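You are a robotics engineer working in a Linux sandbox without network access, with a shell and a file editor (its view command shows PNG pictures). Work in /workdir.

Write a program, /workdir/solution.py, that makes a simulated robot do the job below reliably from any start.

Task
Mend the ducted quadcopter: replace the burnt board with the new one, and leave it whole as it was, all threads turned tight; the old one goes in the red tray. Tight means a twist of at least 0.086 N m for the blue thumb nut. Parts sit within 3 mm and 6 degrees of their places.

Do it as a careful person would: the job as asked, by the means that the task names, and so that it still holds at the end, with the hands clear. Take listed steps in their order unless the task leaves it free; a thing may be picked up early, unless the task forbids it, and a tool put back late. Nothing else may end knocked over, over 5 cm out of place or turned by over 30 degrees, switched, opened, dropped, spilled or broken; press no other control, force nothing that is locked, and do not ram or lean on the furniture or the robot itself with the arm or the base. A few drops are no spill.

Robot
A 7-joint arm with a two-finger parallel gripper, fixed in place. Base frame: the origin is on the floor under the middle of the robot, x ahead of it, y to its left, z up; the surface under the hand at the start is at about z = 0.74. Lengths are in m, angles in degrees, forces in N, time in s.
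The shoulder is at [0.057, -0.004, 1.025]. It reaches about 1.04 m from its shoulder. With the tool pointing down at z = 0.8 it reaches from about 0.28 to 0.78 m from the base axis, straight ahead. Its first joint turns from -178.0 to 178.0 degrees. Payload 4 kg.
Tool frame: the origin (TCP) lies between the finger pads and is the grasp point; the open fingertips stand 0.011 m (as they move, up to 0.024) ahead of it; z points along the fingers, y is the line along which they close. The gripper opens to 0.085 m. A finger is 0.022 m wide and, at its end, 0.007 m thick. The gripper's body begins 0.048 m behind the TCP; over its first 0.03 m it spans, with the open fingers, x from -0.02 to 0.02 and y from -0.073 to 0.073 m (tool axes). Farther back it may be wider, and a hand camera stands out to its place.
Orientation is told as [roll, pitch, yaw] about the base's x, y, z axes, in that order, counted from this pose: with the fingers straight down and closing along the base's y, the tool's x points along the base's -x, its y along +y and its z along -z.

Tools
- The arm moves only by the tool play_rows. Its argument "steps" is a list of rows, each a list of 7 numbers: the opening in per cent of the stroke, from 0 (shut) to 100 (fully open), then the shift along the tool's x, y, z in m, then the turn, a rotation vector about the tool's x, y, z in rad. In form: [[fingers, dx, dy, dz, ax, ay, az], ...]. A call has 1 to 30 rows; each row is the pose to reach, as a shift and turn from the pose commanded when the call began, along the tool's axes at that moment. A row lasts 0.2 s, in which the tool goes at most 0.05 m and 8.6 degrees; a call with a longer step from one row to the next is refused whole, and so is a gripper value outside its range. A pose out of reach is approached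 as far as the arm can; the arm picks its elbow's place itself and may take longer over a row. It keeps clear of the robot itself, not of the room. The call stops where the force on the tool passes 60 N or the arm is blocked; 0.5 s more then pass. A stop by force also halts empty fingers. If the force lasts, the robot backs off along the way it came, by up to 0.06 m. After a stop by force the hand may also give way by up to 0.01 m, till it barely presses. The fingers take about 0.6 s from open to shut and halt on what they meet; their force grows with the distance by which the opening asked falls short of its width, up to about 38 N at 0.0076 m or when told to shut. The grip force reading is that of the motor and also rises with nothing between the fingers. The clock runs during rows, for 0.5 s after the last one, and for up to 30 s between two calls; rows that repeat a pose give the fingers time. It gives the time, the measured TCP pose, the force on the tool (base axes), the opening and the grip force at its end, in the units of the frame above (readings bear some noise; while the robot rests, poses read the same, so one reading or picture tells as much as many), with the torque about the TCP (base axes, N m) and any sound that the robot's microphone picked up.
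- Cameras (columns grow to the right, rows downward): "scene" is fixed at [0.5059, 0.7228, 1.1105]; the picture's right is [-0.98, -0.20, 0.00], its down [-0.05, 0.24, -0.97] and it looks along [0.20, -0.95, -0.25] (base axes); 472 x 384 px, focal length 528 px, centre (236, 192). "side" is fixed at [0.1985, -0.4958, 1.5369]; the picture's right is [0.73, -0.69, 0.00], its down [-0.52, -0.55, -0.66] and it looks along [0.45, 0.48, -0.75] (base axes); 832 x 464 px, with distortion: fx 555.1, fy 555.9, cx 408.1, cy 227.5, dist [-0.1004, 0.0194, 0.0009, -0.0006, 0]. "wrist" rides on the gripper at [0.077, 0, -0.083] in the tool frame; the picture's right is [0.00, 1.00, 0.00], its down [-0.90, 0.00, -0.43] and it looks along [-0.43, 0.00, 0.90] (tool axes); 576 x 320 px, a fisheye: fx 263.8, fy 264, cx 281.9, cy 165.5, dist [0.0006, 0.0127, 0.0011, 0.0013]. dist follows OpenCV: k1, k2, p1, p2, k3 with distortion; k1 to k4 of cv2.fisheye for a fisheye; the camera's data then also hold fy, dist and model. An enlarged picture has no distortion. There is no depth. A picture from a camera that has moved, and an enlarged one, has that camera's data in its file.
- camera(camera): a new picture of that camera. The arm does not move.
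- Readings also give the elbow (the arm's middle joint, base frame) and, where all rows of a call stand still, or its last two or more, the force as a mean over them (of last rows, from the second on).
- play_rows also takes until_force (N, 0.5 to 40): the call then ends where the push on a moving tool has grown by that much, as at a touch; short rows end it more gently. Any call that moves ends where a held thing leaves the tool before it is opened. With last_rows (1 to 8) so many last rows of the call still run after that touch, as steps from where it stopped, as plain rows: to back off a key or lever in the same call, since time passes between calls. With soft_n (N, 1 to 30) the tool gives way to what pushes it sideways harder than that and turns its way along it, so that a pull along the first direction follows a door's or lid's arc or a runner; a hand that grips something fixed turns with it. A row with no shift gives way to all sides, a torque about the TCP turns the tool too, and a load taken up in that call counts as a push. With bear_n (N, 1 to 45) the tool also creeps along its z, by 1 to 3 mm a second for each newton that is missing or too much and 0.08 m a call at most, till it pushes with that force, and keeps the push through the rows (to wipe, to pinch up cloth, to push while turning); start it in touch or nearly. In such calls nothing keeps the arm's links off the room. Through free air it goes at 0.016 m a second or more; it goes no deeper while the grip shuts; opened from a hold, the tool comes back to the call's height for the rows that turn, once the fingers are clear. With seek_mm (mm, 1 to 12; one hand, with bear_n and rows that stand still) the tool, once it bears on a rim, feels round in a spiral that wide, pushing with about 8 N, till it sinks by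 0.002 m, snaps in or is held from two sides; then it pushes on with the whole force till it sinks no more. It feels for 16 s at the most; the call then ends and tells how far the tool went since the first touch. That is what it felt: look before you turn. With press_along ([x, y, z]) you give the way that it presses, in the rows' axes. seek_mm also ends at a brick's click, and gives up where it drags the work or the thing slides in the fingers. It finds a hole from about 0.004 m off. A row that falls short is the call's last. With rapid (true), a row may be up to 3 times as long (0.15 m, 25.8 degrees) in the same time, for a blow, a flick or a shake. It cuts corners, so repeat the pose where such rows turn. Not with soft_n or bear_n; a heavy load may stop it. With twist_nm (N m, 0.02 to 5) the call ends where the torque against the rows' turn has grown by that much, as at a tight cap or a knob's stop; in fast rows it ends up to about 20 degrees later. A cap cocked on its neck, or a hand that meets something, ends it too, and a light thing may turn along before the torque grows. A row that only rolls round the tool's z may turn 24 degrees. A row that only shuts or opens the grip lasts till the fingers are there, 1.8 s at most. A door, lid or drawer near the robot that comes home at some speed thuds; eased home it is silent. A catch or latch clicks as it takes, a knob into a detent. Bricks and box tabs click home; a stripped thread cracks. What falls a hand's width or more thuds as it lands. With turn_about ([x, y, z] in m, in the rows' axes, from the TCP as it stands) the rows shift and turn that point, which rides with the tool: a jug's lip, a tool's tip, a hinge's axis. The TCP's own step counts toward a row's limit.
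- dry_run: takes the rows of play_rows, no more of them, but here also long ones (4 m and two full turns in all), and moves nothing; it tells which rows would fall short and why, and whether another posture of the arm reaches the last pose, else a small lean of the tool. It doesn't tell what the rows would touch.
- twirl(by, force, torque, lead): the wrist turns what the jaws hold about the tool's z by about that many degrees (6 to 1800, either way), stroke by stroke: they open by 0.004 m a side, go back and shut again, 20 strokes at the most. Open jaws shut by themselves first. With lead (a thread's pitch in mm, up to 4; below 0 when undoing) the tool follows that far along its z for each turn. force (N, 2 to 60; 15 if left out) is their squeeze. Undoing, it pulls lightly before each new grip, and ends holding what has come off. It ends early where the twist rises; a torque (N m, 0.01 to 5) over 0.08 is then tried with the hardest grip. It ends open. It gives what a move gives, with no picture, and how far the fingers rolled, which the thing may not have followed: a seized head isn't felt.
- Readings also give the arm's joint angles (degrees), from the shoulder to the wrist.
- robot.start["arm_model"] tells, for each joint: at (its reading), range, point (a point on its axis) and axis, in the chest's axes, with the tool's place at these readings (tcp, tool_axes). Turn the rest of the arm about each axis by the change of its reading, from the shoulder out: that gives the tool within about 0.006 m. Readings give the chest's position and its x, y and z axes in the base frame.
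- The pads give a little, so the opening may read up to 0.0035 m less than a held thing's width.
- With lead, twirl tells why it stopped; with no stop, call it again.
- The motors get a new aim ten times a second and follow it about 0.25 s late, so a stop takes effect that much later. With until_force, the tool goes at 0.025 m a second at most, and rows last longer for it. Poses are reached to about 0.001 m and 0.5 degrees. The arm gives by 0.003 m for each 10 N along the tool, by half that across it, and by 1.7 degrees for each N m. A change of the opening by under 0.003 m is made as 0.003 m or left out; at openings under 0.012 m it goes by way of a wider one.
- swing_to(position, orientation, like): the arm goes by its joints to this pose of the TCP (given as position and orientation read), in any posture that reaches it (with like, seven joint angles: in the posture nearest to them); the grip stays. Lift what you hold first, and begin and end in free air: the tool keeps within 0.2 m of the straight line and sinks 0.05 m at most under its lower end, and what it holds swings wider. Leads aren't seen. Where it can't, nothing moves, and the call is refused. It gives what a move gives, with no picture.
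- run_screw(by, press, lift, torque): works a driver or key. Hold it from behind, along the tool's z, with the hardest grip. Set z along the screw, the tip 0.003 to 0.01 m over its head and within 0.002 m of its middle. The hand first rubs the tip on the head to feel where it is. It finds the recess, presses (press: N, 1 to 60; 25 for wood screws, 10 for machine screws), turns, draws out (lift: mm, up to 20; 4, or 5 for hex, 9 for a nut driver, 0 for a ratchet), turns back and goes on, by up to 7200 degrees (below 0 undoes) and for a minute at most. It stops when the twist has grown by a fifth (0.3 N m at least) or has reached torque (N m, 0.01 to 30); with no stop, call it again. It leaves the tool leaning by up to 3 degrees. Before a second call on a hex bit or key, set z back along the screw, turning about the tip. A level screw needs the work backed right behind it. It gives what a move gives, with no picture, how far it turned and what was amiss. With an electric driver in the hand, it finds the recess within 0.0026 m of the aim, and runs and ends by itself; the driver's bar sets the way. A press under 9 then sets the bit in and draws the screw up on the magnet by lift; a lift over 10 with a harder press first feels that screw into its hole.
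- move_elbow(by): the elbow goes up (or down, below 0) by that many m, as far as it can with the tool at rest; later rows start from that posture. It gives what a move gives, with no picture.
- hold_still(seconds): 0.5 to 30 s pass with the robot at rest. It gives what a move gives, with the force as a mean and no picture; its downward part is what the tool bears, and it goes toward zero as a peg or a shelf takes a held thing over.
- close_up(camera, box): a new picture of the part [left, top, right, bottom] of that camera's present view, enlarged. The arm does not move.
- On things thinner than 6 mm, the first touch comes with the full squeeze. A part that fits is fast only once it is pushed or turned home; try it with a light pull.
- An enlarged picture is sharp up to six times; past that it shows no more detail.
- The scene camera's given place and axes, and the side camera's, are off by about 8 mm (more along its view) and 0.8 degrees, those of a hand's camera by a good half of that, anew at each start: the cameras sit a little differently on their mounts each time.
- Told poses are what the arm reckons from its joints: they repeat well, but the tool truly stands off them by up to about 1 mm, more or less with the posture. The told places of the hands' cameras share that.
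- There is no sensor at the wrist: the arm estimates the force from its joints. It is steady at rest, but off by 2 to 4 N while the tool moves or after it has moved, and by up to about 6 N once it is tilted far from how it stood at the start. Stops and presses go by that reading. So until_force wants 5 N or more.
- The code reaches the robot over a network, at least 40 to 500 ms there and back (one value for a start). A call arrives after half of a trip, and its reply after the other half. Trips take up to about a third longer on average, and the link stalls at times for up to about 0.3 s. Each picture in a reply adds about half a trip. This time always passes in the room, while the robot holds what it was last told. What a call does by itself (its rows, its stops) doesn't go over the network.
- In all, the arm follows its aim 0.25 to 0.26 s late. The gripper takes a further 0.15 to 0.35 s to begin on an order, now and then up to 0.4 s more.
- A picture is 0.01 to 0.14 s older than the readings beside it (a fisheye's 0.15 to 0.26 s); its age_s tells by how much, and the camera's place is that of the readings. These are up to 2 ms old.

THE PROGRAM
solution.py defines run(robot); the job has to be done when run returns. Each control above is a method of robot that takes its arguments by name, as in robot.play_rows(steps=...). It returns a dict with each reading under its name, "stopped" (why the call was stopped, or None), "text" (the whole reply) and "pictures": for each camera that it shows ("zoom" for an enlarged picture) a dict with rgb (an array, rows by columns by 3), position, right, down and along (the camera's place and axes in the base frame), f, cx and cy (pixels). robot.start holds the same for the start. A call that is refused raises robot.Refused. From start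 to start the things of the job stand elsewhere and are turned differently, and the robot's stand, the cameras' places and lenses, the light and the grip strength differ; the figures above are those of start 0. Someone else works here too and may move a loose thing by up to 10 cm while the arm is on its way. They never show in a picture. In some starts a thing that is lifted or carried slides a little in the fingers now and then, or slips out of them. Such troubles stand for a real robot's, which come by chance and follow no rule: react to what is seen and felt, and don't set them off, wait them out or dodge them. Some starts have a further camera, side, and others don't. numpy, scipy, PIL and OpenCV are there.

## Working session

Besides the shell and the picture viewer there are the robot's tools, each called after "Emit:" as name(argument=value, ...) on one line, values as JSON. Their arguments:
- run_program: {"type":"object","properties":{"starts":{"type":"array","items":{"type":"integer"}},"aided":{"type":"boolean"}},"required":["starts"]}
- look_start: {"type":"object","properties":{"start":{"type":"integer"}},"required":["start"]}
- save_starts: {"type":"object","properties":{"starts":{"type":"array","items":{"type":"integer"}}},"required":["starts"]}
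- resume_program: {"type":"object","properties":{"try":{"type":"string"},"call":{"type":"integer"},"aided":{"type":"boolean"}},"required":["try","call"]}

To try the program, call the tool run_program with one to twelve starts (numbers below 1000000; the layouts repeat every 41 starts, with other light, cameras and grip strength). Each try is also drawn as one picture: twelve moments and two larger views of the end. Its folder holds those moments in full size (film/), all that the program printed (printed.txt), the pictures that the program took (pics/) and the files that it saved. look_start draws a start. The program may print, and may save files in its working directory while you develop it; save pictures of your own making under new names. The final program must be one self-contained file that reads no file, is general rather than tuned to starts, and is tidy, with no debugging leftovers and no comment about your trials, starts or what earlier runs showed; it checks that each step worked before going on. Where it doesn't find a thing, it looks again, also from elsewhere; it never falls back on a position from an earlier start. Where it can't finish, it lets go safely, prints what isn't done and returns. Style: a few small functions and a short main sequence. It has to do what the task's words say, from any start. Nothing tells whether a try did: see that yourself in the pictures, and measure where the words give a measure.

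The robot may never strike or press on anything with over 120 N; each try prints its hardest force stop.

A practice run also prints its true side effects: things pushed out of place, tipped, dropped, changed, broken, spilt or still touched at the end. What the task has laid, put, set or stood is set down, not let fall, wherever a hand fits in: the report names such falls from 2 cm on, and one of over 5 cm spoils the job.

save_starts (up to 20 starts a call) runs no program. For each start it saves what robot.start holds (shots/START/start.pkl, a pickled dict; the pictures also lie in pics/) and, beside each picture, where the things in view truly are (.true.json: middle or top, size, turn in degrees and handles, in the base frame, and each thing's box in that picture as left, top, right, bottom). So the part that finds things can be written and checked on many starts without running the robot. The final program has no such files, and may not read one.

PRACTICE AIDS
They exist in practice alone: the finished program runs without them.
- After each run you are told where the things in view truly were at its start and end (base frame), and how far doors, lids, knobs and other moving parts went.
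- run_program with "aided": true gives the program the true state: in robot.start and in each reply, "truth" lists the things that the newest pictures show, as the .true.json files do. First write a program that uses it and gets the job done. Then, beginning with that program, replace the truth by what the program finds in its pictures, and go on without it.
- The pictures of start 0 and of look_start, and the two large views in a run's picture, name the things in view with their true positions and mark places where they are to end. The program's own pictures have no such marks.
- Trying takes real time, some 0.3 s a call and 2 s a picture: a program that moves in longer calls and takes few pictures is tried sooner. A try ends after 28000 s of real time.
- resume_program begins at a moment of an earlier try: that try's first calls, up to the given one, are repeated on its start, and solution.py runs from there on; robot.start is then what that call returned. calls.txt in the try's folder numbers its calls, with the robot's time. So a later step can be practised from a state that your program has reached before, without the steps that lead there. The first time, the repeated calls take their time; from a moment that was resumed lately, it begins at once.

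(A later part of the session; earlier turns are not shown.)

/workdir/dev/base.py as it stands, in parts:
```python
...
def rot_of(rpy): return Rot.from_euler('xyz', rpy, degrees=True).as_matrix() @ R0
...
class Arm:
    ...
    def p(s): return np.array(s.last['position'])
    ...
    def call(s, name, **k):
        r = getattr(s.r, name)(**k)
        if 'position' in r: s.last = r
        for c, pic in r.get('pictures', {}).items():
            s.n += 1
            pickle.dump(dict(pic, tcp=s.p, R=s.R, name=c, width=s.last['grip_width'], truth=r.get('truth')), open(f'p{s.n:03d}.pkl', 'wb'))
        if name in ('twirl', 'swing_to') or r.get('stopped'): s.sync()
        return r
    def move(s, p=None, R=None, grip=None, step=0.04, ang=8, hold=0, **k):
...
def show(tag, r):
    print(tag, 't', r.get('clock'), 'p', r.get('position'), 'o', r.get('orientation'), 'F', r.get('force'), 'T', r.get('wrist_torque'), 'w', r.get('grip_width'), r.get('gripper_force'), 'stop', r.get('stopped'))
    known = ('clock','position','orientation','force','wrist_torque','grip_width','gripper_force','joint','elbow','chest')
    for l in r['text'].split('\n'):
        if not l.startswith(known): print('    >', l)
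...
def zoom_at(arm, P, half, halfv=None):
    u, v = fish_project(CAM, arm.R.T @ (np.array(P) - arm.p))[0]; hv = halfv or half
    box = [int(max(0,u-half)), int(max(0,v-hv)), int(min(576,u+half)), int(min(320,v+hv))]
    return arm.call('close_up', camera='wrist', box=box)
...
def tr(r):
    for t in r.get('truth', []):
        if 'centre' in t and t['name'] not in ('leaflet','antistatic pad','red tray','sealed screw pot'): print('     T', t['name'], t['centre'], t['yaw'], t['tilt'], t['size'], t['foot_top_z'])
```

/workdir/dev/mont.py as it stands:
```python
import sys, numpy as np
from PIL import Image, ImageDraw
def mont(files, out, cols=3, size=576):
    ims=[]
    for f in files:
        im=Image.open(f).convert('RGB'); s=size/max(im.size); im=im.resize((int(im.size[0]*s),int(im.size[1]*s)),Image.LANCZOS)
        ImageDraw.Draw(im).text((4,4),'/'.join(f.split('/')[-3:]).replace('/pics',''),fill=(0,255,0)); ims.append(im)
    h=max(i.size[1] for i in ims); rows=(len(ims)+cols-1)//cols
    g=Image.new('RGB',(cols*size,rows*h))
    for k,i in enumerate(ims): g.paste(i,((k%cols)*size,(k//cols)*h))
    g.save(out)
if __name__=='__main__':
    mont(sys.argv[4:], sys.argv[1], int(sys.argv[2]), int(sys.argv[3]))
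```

View /workdir/runs/006_start0/film.png

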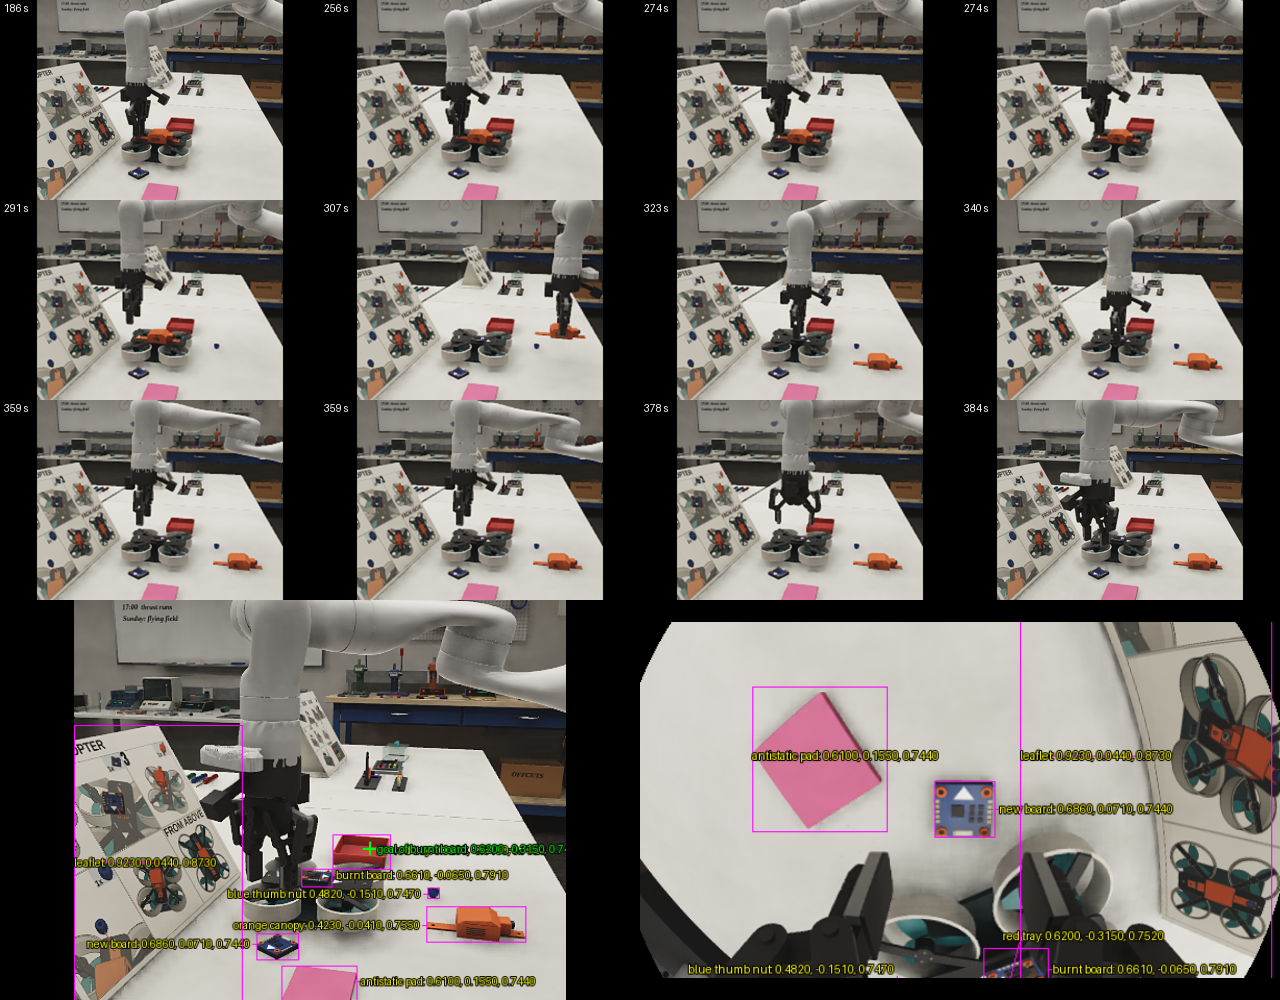

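```bash
cd /workdir; cat > dev/e4.py <<'EOF'
import time
def run(robot):
    a = Arm(robot)
    D = rot_of([0,0,0])
    a.move([0.66,-0.065,0.85], D, grip=56)
    r = a.move([0.66,-0.065,0.82], D)
    for k in range(4):
        r = a.move(); print('same', r['position'], r['orientation'])
    for k in range(6):
        r = a.move(a.cp+[0.0003,0,0]); print('x+0.3', a.cp, r['position'], r['orientation'])
    for k in range(6):
        r = a.move(a.cp+[0,0,0.001]); print('z+1', a.cp, r['position'], r['orientation'])
    r = a.move([0.66,-0.065,0.82], D)
    r = a.move([0.66,-0.065,0.805], step=0.002, until_force=6); show('at board', r)
    r = a.move(a.p+[0,0,0.0008]); show('back', r)
    zoom_at(a, [0.66,-0.065,0.79], 75)
    r = a.move(grip=0, hold=4); show('shut', r)
    assert r['grip_width'] < 0.045
    z0 = a.p[2]
    for k in range(12):
        r = a.move(a.cp+[0,0,0.002], step=0.001, hold=1); show('lift', r)
        if a.p[2] > z0+0.008: break
    assert a.p[2] > z0+0.004
    r = a.move(a.cp+[0,0,0.02], step=0.004); show('lift', r)
    r = zoom_at(a, a.p+[0,0,-0.015], 75); tr(r)
    a.move(a.cp+[0,0,0.03])
    r = a.move([0.62,-0.315,0.86], D); r = a.call('camera', camera='wrist')
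    r = a.move([0.62,-0.315,0.785], D)
    r = a.move([0.62,-0.315,0.755], D, step=0.002, until_force=6); show('set', r)
    r = a.move(grip=60, hold=3)
    r = a.move([0.62,-0.315,0.87], D); r = zoom_at(a, [0.62,-0.315,0.75], 100); tr(r)
    C = np.array([0.66,-0.065,0.787])
    a.grip = 100
    for rpy, off in (([0,0,0],[0.04,0,0.08]),([0,0,-90],[0,-0.03,0.08]),([0,-25,-90],[0,0.0,0.07]),([0,0,-180],[-0.04,0,0.08]),([0,0,-270],[0,0.03,0.08])):
        r = a.move(C+off+[0,0,0.0], rot_of(rpy), hold=2); show('view', r); print(r['joint angles'])
        r = zoom_at(a, C, 150)
        for dx in (-0.06,0,0.065):
            r = zoom_at(a, C+[dx,0,0], 50)
    a.move(C+[0,0,0.1], rot_of([0,0,-135]))
    a.move([0.686,0.071,0.86], rot_of([0,0,-120]), grip=62)
    r = zoom_at(a, [0.686,0.071,0.745], 50); tr(r)
EOF
cat dev/base.py dev/e4.py > solution.py
```

```text
(no output)
```

Emit:
resume_program(try="005_start0", call=62, aided=true)

```text
start 0: the program ran to its end; ended at 394 s after 66 calls; force stops 0; side effects: none; picture: runs/007_start0/film.png
truly, at the start (base frame, m): new board middle [0.686, 0.071, 0.744], turned 150.0 degrees; orange canopy middle [0.663, -0.065, 0.802], turned -90.0 degrees; blue thumb nut middle [0.722, -0.065, 0.797], turned -90.0 degrees; red tray top [0.62, -0.315, 0.743], turned -90.0 degrees; antistatic pad middle [0.61, 0.155, 0.744], turned -90.0 degrees
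truly, at the end (base frame, m): new board middle [0.686, 0.071, 0.744], turned 150.0 degrees; orange canopy middle [0.423, -0.041, 0.755], turned -90.0 degrees; blue thumb nut middle [0.482, -0.151, 0.747], turned 67.0 degrees; burnt board middle [0.62, -0.304, 0.748], turned -90.0 degrees; red tray top [0.62, -0.315, 0.743], turned -90.0 degrees; antistatic pad middle [0.61, 0.155, 0.744], turned -90.0 degrees; leaflet middle [0.923, 0.044, 0.873], turned -93.0 degrees; red tray middle [0.62, -0.315, 0.752], turned -90.0 degrees
1 37.3 stop None
     T new board [0.686, 0.071, 0.744] 150.0 0 [0.04, 0.04, 0.009] [0.74, 0.749]
     T orange canopy [0.423, -0.041, 0.755] -90.0 0 [0.051, 0.136, 0.03] [0.74, 0.77]
     T blue thumb nut [0.482, -0.151, 0.747] 67.0 0 [0.018, 0.018, 0.014] [0.74, 0.754]
     T burnt board [0.659, -0.066, 0.821] -90.0 0 [0.04, 0.04, 0.009] [0.817, 0.826]
set t 361.7 p [0.6215, -0.3042, 0.7667] o [0.1, -0.1, -0.3] F [3.1, 1.8, 1.2] T [-0.27, 0.35, 0.09] w 0.0401 37.4 stop stopped in row 14: the force on the tool changed by as much as was asked; the commanded pose now lies on the row's line, as far along as the tool got
    > stopped in row 14: the force on the tool changed by as much as was asked; the commanded pose now lies on the row's line, as far along as the tool got
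     T new board [0.686, 0.071, 0.744] 150.0 0 [0.04, 0.04, 0.009] [0.74, 0.749]
     T orange canopy [0.423, -0.041, 0.755] -90.0 0 [0.051, 0.136, 0.03] [0.74, 0.77]
     T blue thumb nut [0.482, -0.151, 0.747] 67.0 0 [0.018, 0.018, 0.014] [0.74, 0.754]
     T burnt board [0.62, -0.304, 0.748] -90.0 0 [0.04, 0.04, 0.009] [0.744, 0.753]
view t 368.3 p [0.7011, -0.061, 0.8256] o [-0.1, -0.1, -0.4] F [3.3, 0.6, -0.1] T [-0.11, 0.54, 0.04] w 0.0851 0.0 stop None
    > mean force: [3.48, 1.44, 0.21]
[-27.2, 83.7, -97.0, 53.9, 89.2, 99.4, 152.5]
view t 373.1 p [0.6609, -0.0911, 0.8255] o [0.1, -0.2, -90.6] F [3.1, -0.2, 1.2] T [-0.07, 0.39, 0.03] w 0.0851 0.1 stop None
    > mean force: [3.12, -0.21, 1.46]
[-35.0, 83.0, -96.1, 65.1, 86.4, 98.5, 58.7]
view t 376.3 p [0.6609, -0.0612, 0.8156] o [0.2, -25.0, -90.8] F [1.8, 1.0, 2.2] T [-0.01, 0.04, 0.02] w 0.0851 0.0 stop None
    > mean force: [1.65, 0.95, 1.85]
[-20.2, 76.5, -76.1, 67.2, 89.9, 100.4, 45.5]
view t 381.1 p [0.6212, -0.0609, 0.8253] o [0.1, 0.2, 179.6] F [3.8, 1.5, 0.5] T [-0.21, 0.53, 0.06] w 0.0851 0.0 stop None
    > mean force: [3.29, 1.36, 0.57]
[-37.7, 75.7, -85.4, 76.8, 75.3, 88.8, -38.8]
view t 386.2 p [0.6616, -0.0315, 0.8249] o [0.0, 0.0, 89.7] F [2.7, 1.1, 1.5] T [-0.27, 0.39, 0.01] w 0.0851 0.1 stop None
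    > mean force: [2.78, 1.15, 1.37]
[-29.7, 72.3, -75.6, 66.4, 67.9, 84.5, -123.7]
     T new board [0.686, 0.071, 0.744] 150.0 0 [0.04, 0.04, 0.009] [0.74, 0.749]
     T orange canopy [0.423, -0.041, 0.755] -90.0 0 [0.051, 0.136, 0.03] [0.74, 0.77]
     T blue thumb nut [0.482, -0.151, 0.747] 67.0 0 [0.018, 0.018, 0.014] [0.74, 0.754]
     T burnt board [0.62, -0.304, 0.748] -90.0 0 [0.04, 0.04, 0.009] [0.744, 0.753]
```

```bash
cd /workdir; grep -v '  T ' runs/007_start0/printed.txt | cut -c1-200 | head -40; python3 dev/mont.py /tmp/b.png 4 420 $(ls runs/007_start0/pics/*_zoom.png runs/007_start0/pics/*_wrist.png | sort | tail -25 | head -12); ls runs/007_start0/*.pkl | wc -l
```

```text
same [0.6593, -0.0656, 0.8199] [-0.2, 0.1, 0.2]
same [0.6593, -0.0656, 0.8199] [-0.2, 0.1, 0.2]
same [0.6593, -0.0656, 0.8199] [-0.2, 0.1, 0.2]
same [0.6593, -0.0656, 0.8199] [-0.2, 0.1, 0.2]
x+0.3 [ 0.6603 -0.065   0.82  ] [0.6602, -0.0653, 0.8197] [-0.2, 0.2, 0.3]
x+0.3 [ 0.6606 -0.065   0.82  ] [0.6602, -0.0654, 0.8198] [-0.2, 0.1, 0.2]
x+0.3 [ 0.6609 -0.065   0.82  ] [0.6602, -0.0654, 0.8198] [-0.2, 0.1, 0.2]
x+0.3 [ 0.6612 -0.065   0.82  ] [0.6613, -0.0652, 0.8198] [-0.2, 0.2, 0.3]
x+0.3 [ 0.6615 -0.065   0.82  ] [0.6613, -0.0654, 0.8198] [-0.2, 0.1, 0.2]
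x+0.3 [ 0.6618 -0.065   0.82  ] [0.6613, -0.0654, 0.8198] [-0.2, 0.1, 0.2]
z+1 [ 0.6618 -0.065   0.821 ] [0.6614, -0.0653, 0.821] [-0.2, 0.2, 0.2]
z+1 [ 0.6618 -0.065   0.822 ] [0.6614, -0.0651, 0.8218] [-0.2, 0.1, 0.2]
z+1 [ 0.6618 -0.065   0.823 ] [0.6613, -0.0651, 0.8229] [-0.2, 0.1, 0.2]
z+1 [ 0.6618 -0.065   0.824 ] [0.6613, -0.0652, 0.823] [-0.2, 0.1, 0.2]
z+1 [ 0.6618 -0.065   0.825 ] [0.6615, -0.0654, 0.8238] [-0.2, 0.1, 0.2]
z+1 [ 0.6618 -0.065   0.826 ] [0.6617, -0.0652, 0.8251] [-0.2, 0.1, 0.2]
at board t 339.4 p [0.6594, -0.066, 0.8083] o [-0.1, 0.2, 0.3] F [0.5, 1.5, 2.0] T [-0.29, 0.28, 0.18] w 0.0471 0.0 stop stopped in row 8: the force on the tool changed by as much as was asked; the co
    > stopped in row 8: the force on the tool changed by as much as was asked; the commanded pose now lies on the row's line, as far along as the tool got
back t 340.3 p [0.6596, -0.0658, 0.8083] o [-0.2, 0.1, 0.3] F [0.6, 1.6, 2.0] T [-0.3, 0.28, 0.19] w 0.0471 0.1 stop None
shut t 342.8 p [0.6603, -0.0654, 0.8098] o [0.1, 0.1, 0.3] F [1.1, 2.0, 4.5] T [-0.36, 0.23, 0.23] w 0.0401 36.9 stop None
    > mean force: [1.08, 2.19, 3.95]
lift t 344.3 p [0.6602, -0.0653, 0.8104] o [0.0, 0.1, 0.3] F [1.3, 2.1, 2.2] T [-0.43, 0.24, 0.22] w 0.0401 37.2 stop None
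lift t 345.9 p [0.6601, -0.0653, 0.8127] o [0.0, 0.1, 0.3] F [0.9, 2.0, 1.0] T [-0.35, 0.2, 0.12] w 0.0401 37.4 stop None
lift t 347.4 p [0.6601, -0.0652, 0.8149] o [0.0, 0.1, 0.3] F [1.5, 0.9, 0.4] T [-0.31, 0.3, 0.13] w 0.0401 37.8 stop None
lift t 348.9 p [0.6602, -0.0653, 0.8167] o [0.0, 0.1, 0.3] F [1.5, -0.2, -0.1] T [-0.12, 0.21, 0.14] w 0.0401 37.7 stop None
lift t 350.4 p [0.6603, -0.0653, 0.819] o [0.0, 0.1, 0.3] F [1.9, -0.6, -0.9] T [-0.02, 0.27, 0.1] w 0.0401 37.7 stop None
lift t 352.5 p [0.6599, -0.0656, 0.8395] o [0.0, 0.1, 0.3] F [2.3, -0.8, 1.6] T [0.16, 0.37, 0.1] w 0.0401 37.3 stop None
set t 361.7 p [0.6215, -0.3042, 0.7667] o [0.1, -0.1, -0.3] F [3.1, 1.8, 1.2] T [-0.27, 0.35, 0.09] w 0.0401 37.4 stop stopped in row 14: the force on the tool changed by as much as was asked; the com
    > stopped in row 14: the force on the tool changed by as much as was asked; the commanded pose now lies on the row's line, as far along as the tool got
view t 368.3 p [0.7011, -0.061, 0.8256] o [-0.1, -0.1, -0.4] F [3.3, 0.6, -0.1] T [-0.11, 0.54, 0.04] w 0.0851 0.0 stop None
    > mean force: [3.48, 1.44, 0.21]
[-27.2, 83.7, -97.0, 53.9, 89.2, 99.4, 152.5]
view t 373.1 p [0.6609, -0.0911, 0.8255] o [0.1, -0.2, -90.6] F [3.1, -0.2, 1.2] T [-0.07, 0.39, 0.03] w 0.0851 0.1 stop None
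    > mean force: [3.12, -0.21, 1.46]
[-35.0, 83.0, -96.1, 65.1, 86.4, 98.5, 58.7]
view t 376.3 p [0.6609, -0.0612, 0.8156] o [0.2, -25.0, -90.8] F [1.8, 1.0, 2.2] T [-0.01, 0.04, 0.02] w 0.0851 0.0 stop None
    > mean force: [1.65, 0.95, 1.85]
[-20.2, 76.5, -76.1, 67.2, 89.9, 100.4, 45.5]
view t 381.1 p [0.6212, -0.0609, 0.8253] o [0.1, 0.2, 179.6] F [3.8, 1.5, 0.5] T [-0.21, 0.53, 0.06] w 0.0851 0.0 stop None
    > mean force: [3.29, 1.36, 0.57]
25
```

View /tmp/b.png

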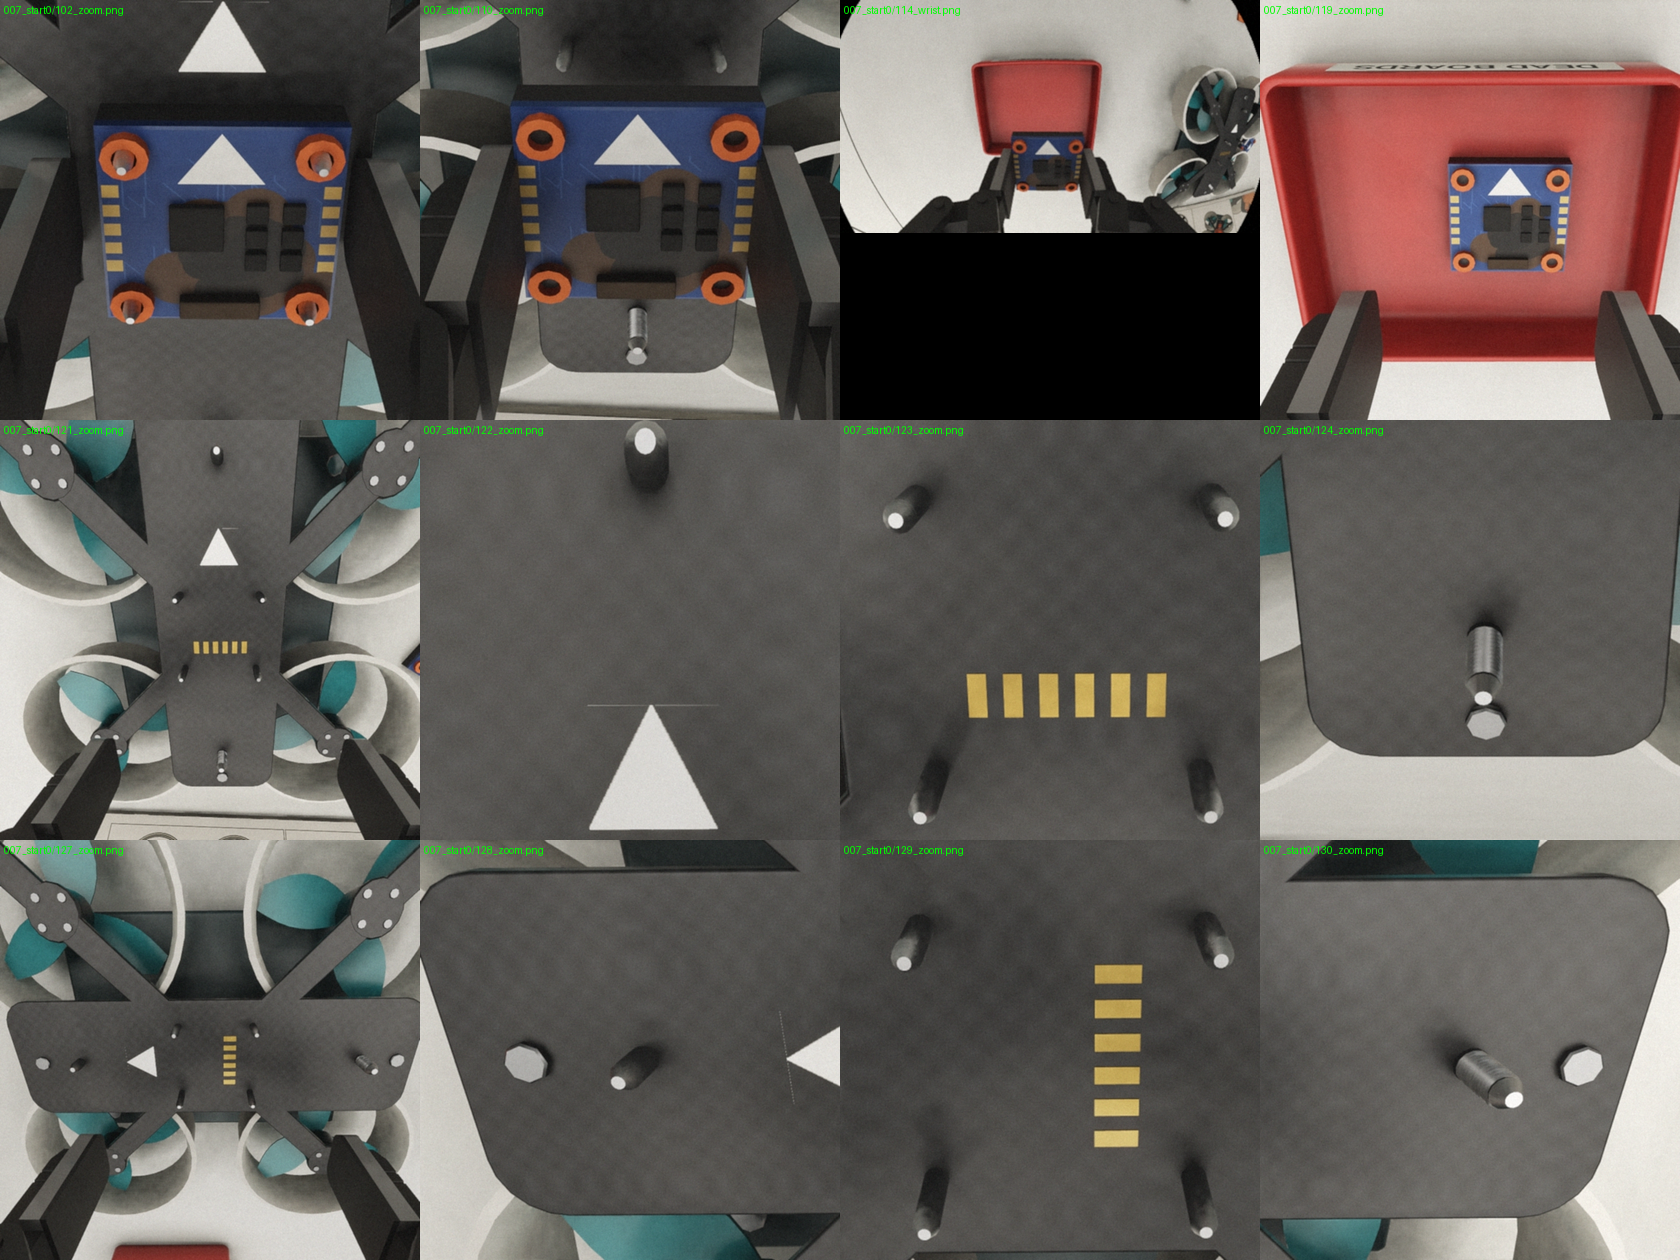

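```bash
cd /workdir; sed -n '88,104p' runs/007_start0/calls.txt; python3 -c "
import pickle,numpy as np
np.set_printoptions(precision=3,suppress=True,linewidth=200)
import sys; sys.path.insert(0,'dev')
from base import *
for s in range(30):
    d=pickle.load(open(f'shots/{s}/start.pkl','rb')); P=d['pictures']; w=P['wrist']
    R=rot_of(d['orientation'])
    print(s,'scene',P['scene']['position'],'side',P['side']['position'],'j',d['joint angles'],'| mount',R.T@(w['position']-d['position']),R.T@w['along'],w['f'],w['cx'],w['cy'],w['rgb'].shape[:2], d['arm_model']['point'][0], d['chest position'])
"
```

```text
88 347.4 s play_rows
89 348.9 s play_rows
90 350.4 s play_rows
91 352.5 s play_rows
92 352.7 s close_up
93 353.7 s play_rows
94 356.7 s play_rows
95 356.9 s camera
96 358.1 s play_rows
97 361.7 s play_rows
98 363.6 s play_rows
99 365.5 s play_rows
100 365.7 s close_up
101 368.3 s play_rows
102 368.5 s close_up
103 368.9 s close_up
104 369.2 s close_up
0 scene [0.5059 0.7228 1.1105] side [ 0.1985 -0.4958  1.5369] j [-38.3, 24.6, -63.7, 90.6, 22.4, 78.8, 152.3] | mount [ 0.0772 -0.0005 -0.0832] [-0.4314 -0.0004  0.9022] 263.8 281.9 165.5 (320, 576) [0.06, 0.0, -0.1284] [-0.0002, 0.0001, 1.0249]
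1 scene [0.5145 0.6993 1.2207] side [ 0.2286 -0.3923  1.5269] j [-46.1, 47.5, -96.0, 82.2, 48.1, 99.7, 137.8] | mount [ 0.077  -0.0003 -0.0831] [-0.4317  0.0014  0.902 ] 263.8 281.9 165.5 (320, 576) [0.06, 0.0, -0.1284] [-0.0001, -0.0002, 1.0248]
2 scene [0.0569 0.5188 1.0571] side [ 0.1926 -0.589   1.3167] j [-19.1, 13.4, 22.9, 80.2, -5.2, 87.5, -138.2] | mount [ 0.0773 -0.0004 -0.0831] [-0.4291 -0.0022  0.9032] 263.8 281.9 165.5 (320, 576) [0.06, 0.0, -0.1284] [0.0, 0.0, 1.0249]
3 scene [ 0.0749 -0.7314  1.1547] side [0.0105 0.3329 1.303 ] j [-7.2, 32.0, -45.0, 80.3, 22.6, 77.0, 141.5] | mount [ 0.0768  0.0006 -0.0831] [-0.4308 -0.0001  0.9024] 263.8 281.9 165.5 (320, 576) [0.06, 0.0, -0.1284] [0.0, 0.0001, 1.0249]
4 scene [-0.1452  0.6618  1.1129] side [ 0.4336 -0.3827  1.5486] j [54.9, 22.8, -4.2, 86.1, 1.7, 71.2, 120.7] | mount [ 0.0771 -0.0006 -0.0833] [-0.4307 -0.0003  0.9025] 263.8 281.9 165.5 (320, 576) [0.06, 0.0, -0.1284] [0.0, -0.0001, 1.0249]
5 scene [ 0.0334 -0.5697  1.1593] side [0.466  0.5643 1.4271] j [-32.6, 10.4, 10.9, 87.6, -2.0, 82.1, -136.3] | mount [ 0.0772  0.0005 -0.083 ] [-0.431  -0.0004  0.9023] 263.8 281.9 165.5 (320, 576) [0.06, 0.0, -0.1284] [-0.0, -0.0001, 1.0249]
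6 scene [ 0.1295 -0.7062  1.0886] side [0.2456 0.5097 1.3766] j [125.1, -48.0, 82.0, 92.6, 47.6, 94.1, 137.6] | mount [ 0.0769  0.0005 -0.083 ] [-0.4302  0.0009  0.9027] 263.8 281.9 165.5 (320, 576) [0.06, 0.0, -0.1284] [0.0001, -0.0002, 1.0249]
7 scene [0.5017 0.7478 1.0814] side [0.3127 0.4037 1.5579] j [-2.5, 26.6, 34.5, 74.3, -14.8, 83.5, -144.2] | mount [ 0.0765 -0.0008 -0.0831] [-0.4296 -0.0001  0.903 ] 263.8 281.9 165.5 (320, 576) [0.06, 0.0, -0.1284] [0.0, -0.0001, 1.0247]
8 scene [0.1577 0.8524 1.1376] side [0.3842 0.3134 1.5023] j [2.4, 14.1, 36.5, 83.5, -8.3, 85.0, -146.1] | mount [ 0.0772 -0.0003 -0.0832] [-0.4292 -0.0012  0.9032] 263.8 281.9 165.5 (320, 576) [0.06, 0.0, -0.1284] [0.0001, -0.0001, 1.0247]
9 scene [-0.0057 -0.6485  1.2661] side [0.3498 0.3686 1.53  ] j [-135.3, -38.3, -83.2, 83.4, -38.6, 99.3, -133.4] | mount [ 0.0775 -0.0002 -0.0831] [-0.4296 -0.0002  0.9031] 263.8 281.9 165.5 (320, 576) [0.06, 0.0, -0.1284] [0.0001, 0.0001, 1.0248]
10 scene [0.3638 0.8401 1.0972] side [-0.0553  1.1849  1.8318] j [7.0, 25.7, 43.1, 80.5, -17.5, 80.5, -143.9] | mount [ 0.0774 -0.0004 -0.0829] [-0.4301  0.0006  0.9029] 263.8 281.9 165.5 (320, 576) [0.06, 0.0, -0.1284] [0.0001, 0.0001, 1.0248]
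11 scene [0.2599 0.5941 1.0722] side [ 0.2874 -0.5703  1.5389] j [-36.8, 14.2, 9.0, 88.0, -2.3, 78.0, -134.1] | mount [ 0.0765 -0.0003 -0.0829] [-0.43    0.0001  0.9029] 263.8 281.9 165.5 (320, 576) [0.06, 0.0, -0.1284] [-0.0, 0.0002, 1.0248]
12 scene [ 0.1215 -0.7583  1.2195] side [0.3264 0.365  1.5079] j [122.7, -42.6, 77.4, 83.8, 42.7, 103.1, 142.2] | mount [ 0.0765  0.0002 -0.0832] [-0.4314  0.0009  0.9022] 263.8 281.9 165.5 (320, 576) [0.06, 0.0, -0.1284] [0.0002, -0.0001, 1.0248]
13 scene [-0.0062  0.4351  1.2745] side [ 0.2401 -0.5604  1.6128] j [4.3, 13.3, 25.6, 90.1, -5.8, 77.9, -158.0] | mount [ 0.0771  0.0004 -0.083 ] [-0.4289  0.      0.9033] 263.8 281.9 165.5 (320, 576) [0.06, 0.0, -0.1284] [-0.0002, -0.0001, 1.0249]
14 scene [0.0304 0.5231 1.1438] side [0.1874 0.7242 1.7328] j [-33.5, 26.0, 16.2, 67.7, -7.1, 87.3, -131.5] | mount [ 0.0762 -0.0002 -0.083 ] [-0.4311  0.0017  0.9023] 263.8 281.9 165.5 (320, 576) [0.06, 0.0, -0.1284] [-0.0001, 0.0002, 1.0248]
15 scene [0.0056 0.4524 1.0791] side [0.1961 0.6916 1.6675] j [-1.8, 27.2, 35.4, 76.5, -15.5, 81.1, -143.4] | mount [ 0.0765 -0.0007 -0.0832] [-0.4301  0.0002  0.9028] 263.8 281.9 165.5 (320, 576) [0.06, 0.0, -0.1284] [0.0, 0.0001, 1.0248]
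16 scene [ 0.3425 -0.6979  1.2212] side [0.1812 0.4949 1.343 ] j [0.9, 12.8, -36.7, 86.6, 7.7, 83.1, 142.1] | mount [ 0.0764 -0.0004 -0.083 ] [-0.4308  0.0023  0.9025] 263.8 281.9 165.5 (320, 576) [0.06, 0.0, -0.1284] [-0.0, 0.0, 1.0247]
17 scene [0.0324 0.2989 1.2158] side [ 0.4732 -0.6758  1.4718] j [0.6, 12.3, 17.9, 86.2, -3.8, 82.1, -162.6] | mount [ 0.0762  0.0005 -0.0831] [-0.4307  0.0003  0.9025] 263.8 281.9 165.5 (320, 576) [0.06, 0.0, -0.1284] [-0.0, -0.0001, 1.0248]
18 scene [0.2632 0.5648 1.1011] side [ 0.4362 -0.5716  1.5463] j [121.0, -43.3, 80.1, 89.6, 42.9, 97.0, 141.9] | mount [ 0.0772  0.0008 -0.0832] [-0.4309  0.0002  0.9024] 263.8 281.9 165.5 (320, 576) [0.06, 0.0, -0.1284] [-0.0001, 0.0, 1.0249]
19 scene [0.2428 0.6713 1.2578] side [-0.0966  1.0275  1.9212] j [-17.9, 29.5, 28.2, 77.0, -13.8, 76.8, -133.9] | mount [ 0.0766 -0.0004 -0.083 ] [-0.4311  0.0009  0.9023] 263.8 281.9 165.5 (320, 576) [0.06, 0.0, -0.1284] [0.0001, -0.0003, 1.0248]
20 scene [ 0.7187 -0.0264  1.0986] side [0.7166 0.0297 1.737 ] j [-110.5, 24.9, 2.4, 82.1, -1.0, 72.9, -67.1] | mount [ 0.0778  0.0002 -0.0833] [-0.4317  0.001   0.902 ] 263.8 281.9 165.5 (320, 576) [0.06, 0.0, -0.1284] [-0.0001, 0.0002, 1.0249]
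21 scene [0.1216 0.5147 1.1111] side [ 0.5094 -0.6455  1.4545] j [-15.8, 26.5, 30.5, 71.4, -13.1, 85.4, -135.3] | mount [ 0.0769  0.0004 -0.0829] [-0.4329  0.0009  0.9014] 263.8 281.9 165.5 (320, 576) [0.06, 0.0, -0.1284] [0.0002, 0.0001, 1.0249]
22 scene [0.2268 0.584  1.2256] side [0.1811 0.7792 2.1736] j [-32.3, 26.1, 16.4, 70.7, -7.2, 84.1, -132.3] | mount [ 0.0769  0.0005 -0.083 ] [-0.4314 -0.0017  0.9022] 263.8 281.9 165.5 (320, 576) [0.06, 0.0, -0.1284] [-0.0, 0.0001, 1.0248]
23 scene [0.2892 0.5528 1.1296] side [ 0.2759 -0.6198  1.3365] j [13.1, 13.9, 30.9, 92.1, -7.3, 76.0, -161.2] | mount [ 0.077  -0.0005 -0.083 ] [-0.4307 -0.0011  0.9025] 263.8 281.9 165.5 (320, 576) [0.06, 0.0, -0.1284] [-0.0001, -0.0001, 1.0246]
24 scene [0.2889 0.6219 1.0549] side [ 0.4835 -0.5271  1.5701] j [-16.7, 27.8, 28.1, 79.2, -13.1, 76.2, -134.8] | mount [ 0.0768 -0.0003 -0.0829] [-0.4324 -0.0006  0.9017] 263.8 281.9 165.5 (320, 576) [0.06, 0.0, -0.1284] [0.0, 0.0002, 1.0247]
25 scene [ 0.1936 -0.6639  1.2072] side [ 0.0971 -1.1596  1.8639] j [25.7, 22.8, -14.2, 75.2, 5.5, 82.7, 140.5] | mount [ 0.0766 -0.0002 -0.0828] [-0.4299  0.002   0.9029] 263.8 281.9 165.5 (320, 576) [0.06, 0.0, -0.1284] [0.0, 0.0001, 1.0249]
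26 scene [0.3416 0.756  1.0667] side [0.3913 0.4084 1.6201] j [-28.8, 14.7, 27.2, 79.1, -6.7, 87.7, -124.4] | mount [ 0.0764  0.0003 -0.0831] [-0.43    0.0006  0.9029] 263.8 281.9 165.5 (320, 576) [0.06, 0.0, -0.1284] [-0.0, -0.0, 1.0249]
27 scene [0.3073 0.5362 1.1239] side [ 0.4047 -0.5687  1.5736] j [-7.8, 28.4, 36.5, 78.5, -16.7, 78.5, -135.7] | mount [ 0.0765  0.0006 -0.0828] [-0.4293  0.0003  0.9031] 263.8 281.9 165.5 (320, 576) [0.06, 0.0, -0.1284] [0.0001, -0.0001, 1.025]
28 scene [0.0861 0.8424 1.3503] side [ 0.2481 -0.4808  1.5007] j [-3.6, 16.8, -38.6, 79.1, 10.4, 87.6, 145.8] | mount [ 0.0771  0.0002 -0.0834] [-0.4295 -0.0003  0.9031] 263.8 281.9 165.5 (320, 576) [0.06, 0.0, -0.1284] [0.0, -0.0, 1.0248]
29 scene [-0.1418  0.4793  1.1017] side [ 0.2611 -0.8881  1.7029] j [37.6, 13.2, 0.3, 79.5, -0.1, 87.2, 142.8] | mount [ 0.0772 -0.0002 -0.083 ] [-0.4295 -0.0006  0.9032] 263.8 281.9 165.5 (320, 576) [0.06, 0.0, -0.1284] [-0.0001, -0.0001, 1.0248]
```

```bash
cd /workdir; cat > dev/ba.py <<'EOF'
import numpy as np, cv2, json, glob, pickle
from PIL import Image
from scipy.spatial.transform import Rotation as Rot
from scipy.optimize import least_squares
np.set_printoptions(precision=2, suppress=True, linewidth=150)
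def load(f):
    d=json.load(open(f[:-4]+'.json')); d['rgb']=np.array(Image.open(f).convert('RGB')); d['file']=f
    T=np.eye(4); T[:3,:3]=Rot.from_matrix(np.c_[d['right'],d['down'],d['along']]).as_matrix(); T[:3,3]=d['position']; d['T']=T
    return d
def se3(x):
    T=np.eye(4); T[:3,:3]=Rot.from_rotvec(x[3:6]).as_matrix(); T[:3,3]=x[:3]; return T
def proj(d,P,D):
    T=d['T']@D; Q=(np.atleast_2d(P)-T[:3,3])@T[:3,:3]
    return np.c_[d['cx']+d['f']*Q[:,0]/Q[:,2], d['cy']+d.get('fy',d['f'])*Q[:,1]/Q[:,2]]
def rect(d,D,C,z,half,res=0.0001):
    hx,hy=half
    xs=np.arange(-hx,hx,res); ys=np.arange(-hy,hy,res); X,Y=np.meshgrid(xs,ys,indexing='ij')
    uv=proj(d,np.c_[X.ravel()+C[0],Y.ravel()+C[1],np.full(X.size,z)],D).reshape(*X.shape,2).astype(np.float32)
    return cv2.remap(d['rgb'],uv[...,0],uv[...,1],cv2.INTER_LINEAR)
def blobs(d):
    g=d['rgb'].min(2).astype(np.float32); g=cv2.GaussianBlur(g,(0,0),0.7)
    n,l,st,c=cv2.connectedComponentsWithStats((g>135).astype(np.uint8))
    return np.array([c[i] for i in range(1,n) if 4<st[i,4]<4000 and st[i,4]>0.6*st[i,2]*st[i,3] and 0.5<st[i,2]/st[i,3]<2 and st[i,0]>0 and st[i,1]>0 and st[i,0]+st[i,2]<g.shape[1] and st[i,1]+st[i,3]<g.shape[0]])
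if __name__=='__main__':
    C=np.array([0.66,-0.065,0.787])
    fs=sorted(glob.glob('runs/007_start0/pics/*zoom.png'))[-21:-1]
    V=[load(f) for f in fs]; B=[blobs(v) for v in V]
    pts=[[-.074,0,.001],[.074,0,.001],[-.054,0,.009],[.062,0,.015]]+[[a*.01525,b*.01525,.013] for a in (-1,1) for b in (-1,1)]
    pts=np.array(pts); D=np.zeros(6)
    for it,thr in enumerate((0.007,0.005,0.003,0.002,0.001)):
        obs=[]
        for i,v in enumerate(V):
            if not len(B[i]): continue
            uv=proj(v,pts+C,se3(D))
            for j in range(len(pts)):
                e=np.linalg.norm(B[i]-uv[j],axis=1); k=e.argmin(); s=np.linalg.norm(pts[j]+C-v['T'][:3,3])/v['f']
                if e[k]*s<thr: obs.append((i,j,B[i][k],s))
        def res(x):
            P=x[6:].reshape(-1,3)
            return np.r_[np.concatenate([(proj(V[i],P[j]+C,se3(x[:6]))[0]-u)*s*1000 for i,j,u,s in obs]), (P-pts).ravel()*10]
        r=least_squares(res,np.r_[D,pts.ravel()],loss='soft_l1',f_scale=0.3,x_scale=0.001)
        D=r.x[:6]; pts=r.x[6:].reshape(-1,3); print(len(obs),np.median(abs(r.fun[:2*len(obs)])),D[:3]*1000,np.degrees(D[3:]))
    print(pts*1000)
    for i in range(len(V)):
        e=[r.fun[2*k:2*k+2] for k,o in enumerate(obs) if o[0]==i]
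        if e: print(i,len(e),np.mean(e,0),np.std(e,0))
    pickle.dump((D,pts),open('dev/cal0.pkl','wb'))
EOF
python3 dev/ba.py
```

```text
53 0.13279690618167217 [-0.69 -1.87 13.34] [ 0.13 -0.22  0.37]
67 0.08518991869506165 [-0.34 -0.91 12.99] [ 0.53 -0.41  0.34]
65 0.08869281340749377 [-0.27 -0.98 14.29] [ 0.62 -0.43  0.22]
64 0.0787756854216584 [-0.32 -1.1  13.95] [ 0.55 -0.4   0.14]
64 0.07882345991900161 [-0.32 -1.1  13.95] [ 0.55 -0.4   0.14]
[[-72.54   0.08  -0.12]
 [ 60.88  -0.57  10.52]
 [-56.97   0.     6.39]
 [ 60.88  -0.57  10.52]
 [-15.04 -15.22  10.91]
 [-14.92  14.78  10.92]
 [ 14.83 -15.36  11.05]
 [ 14.96  14.63  11.01]]
0 7 [0.06 0.11] [0.08 0.03]
1 1 [-0.1   0.04] [0. 0.]
2 4 [-0.04 -0.09] [0.01 0.03]
3 2 [ 0.03 -0.04] [0. 0.]
4 8 [-0.1  -0.06] [0.12 0.05]
5 2 [-0.07 -0.12] [0.1 0. ]
6 4 [-0.22 -0.04] [0.04 0.03]
7 2 [-0.14 -0.02] [0. 0.]
8 2 [0.27 0.07] [0.08 0.02]
10 3 [ 0.1  -0.04] [0.06 0.04]
12 8 [0.16 0.02] [0.05 0.04]
13 2 [ 0.12 -0.11] [0.01 0.  ]
14 3 [-0.01 -0.07] [0.05 0.01]
16 8 [-0.    0.08] [0.08 0.03]
17 2 [0.09 0.07] [0.01 0.04]
18 4 [-0.06  0.02] [0.04 0.04]
19 2 [-0.19 -0.01] [0. 0.]
```

```bash
cd /workdir; cat > dev/ba2.py <<'EOF'
import sys; sys.path.insert(0,'dev')
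from ba import *
C=np.array([0.66,-0.065,0.787])
fs=sorted(glob.glob('runs/007_start0/pics/*zoom.png'))[-21:-1]+['runs/005_start0/pics/%03d_zoom.png'%i for i in (75,76,78,79,82,83)]+['runs/003_start0/pics/%03d_zoom.png'%i for i in (13,14,18,19,21)]
V=[load(f) for f in fs]; B=[blobs(v) for v in V]
D,pts=pickle.load(open('dev/cal0.pkl','rb')); pts[1]=[0.0725,0,0]
mot=[]
for a in (-1,1):
  for b in (-1,1):
    for c in (-1,1):
      for d in (-1,1): mot.append([a*.056+c*.0032,b*.056+d*.0032,-0.002])
def run(pts,D,thrs,free_f):
  for it,thr in enumerate(thrs):
    obs=[]
    for i,v in enumerate(V):
        if not len(B[i]): continue
        uv=proj(v,pts+C,se3(D))
        for j in range(len(pts)):
            e=np.linalg.norm(B[i]-uv[j],axis=1); k=e.argmin(); s=np.linalg.norm(pts[j]+C-v['T'][:3,3])/v['f']
            if e[k]*s<thr: obs.append((i,j,B[i][k],s))
    def res(x):
        P=x[7:].reshape(-1,3); k=1+x[6]*free_f
        return np.r_[np.concatenate([(proj(dict(V[i],f=V[i]['f']*k),P[j]+C,se3(x[:6]))[0]-u)*s*1000 for i,j,u,s in obs]), (P-pts).ravel()*1]
    r=least_squares(res,np.r_[D,0,pts.ravel()],loss='soft_l1',f_scale=0.3,x_scale=0.001)
    D=r.x[:6]; pts=r.x[7:].reshape(-1,3); print(len(obs),np.median(abs(r.fun[:2*len(obs)])),D[:3]*1000,np.degrees(D[3:]),r.x[6])
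  return pts,D
p,d=run(pts,D,(0.002,0.001),1); print(p*1000)
pts,D=run(pts,D,(0.002,0.001),0); print(pts*1000)
pickle.dump((D,pts),open('dev/cal1.pkl','wb'))
v=load('runs/003_start0/pics/013_zoom.png')
im=rect(v,se3(D),C,0.787,(0.125,0.125),0.0002)
Image.fromarray(im).save('/tmp/a.png')
EOF
python3 dev/ba2.py
```

```text
100 0.07301929585899289 [-0.75 -0.86 11.37] [ 0.33 -0.16 -0.09] 0.003177908215115509
108 0.07532256009986575 [-0.73 -0.86 11.39] [ 0.33 -0.17 -0.11] 0.003144805081435439
[[-73.31  -0.4    1.13]
 [ 61.5   -0.3   11.83]
 [-57.51  -0.39   7.74]
 [ 61.5   -0.3   11.83]
 [-15.14 -15.51  12.13]
 [-15.16  14.82  12.09]
 [ 15.08 -15.48  12.27]
 [ 15.1   14.85  12.21]]
100 0.07335364049382051 [-0.78 -0.79 11.48] [ 0.35 -0.15 -0.1 ] -0.01944009542641282
108 0.07608524574454378 [-0.76 -0.77 11.48] [ 0.35 -0.15 -0.12] -1.3897509693765293
[[-73.45  -0.41   1.23]
 [ 61.55  -0.29  11.99]
 [-57.6   -0.4    7.85]
 [ 61.55  -0.29  11.99]
 [-15.16 -15.53  12.27]
 [-15.19  14.84  12.22]
 [ 15.1  -15.5   12.4 ]
 [ 15.11  14.87  12.34]]
```

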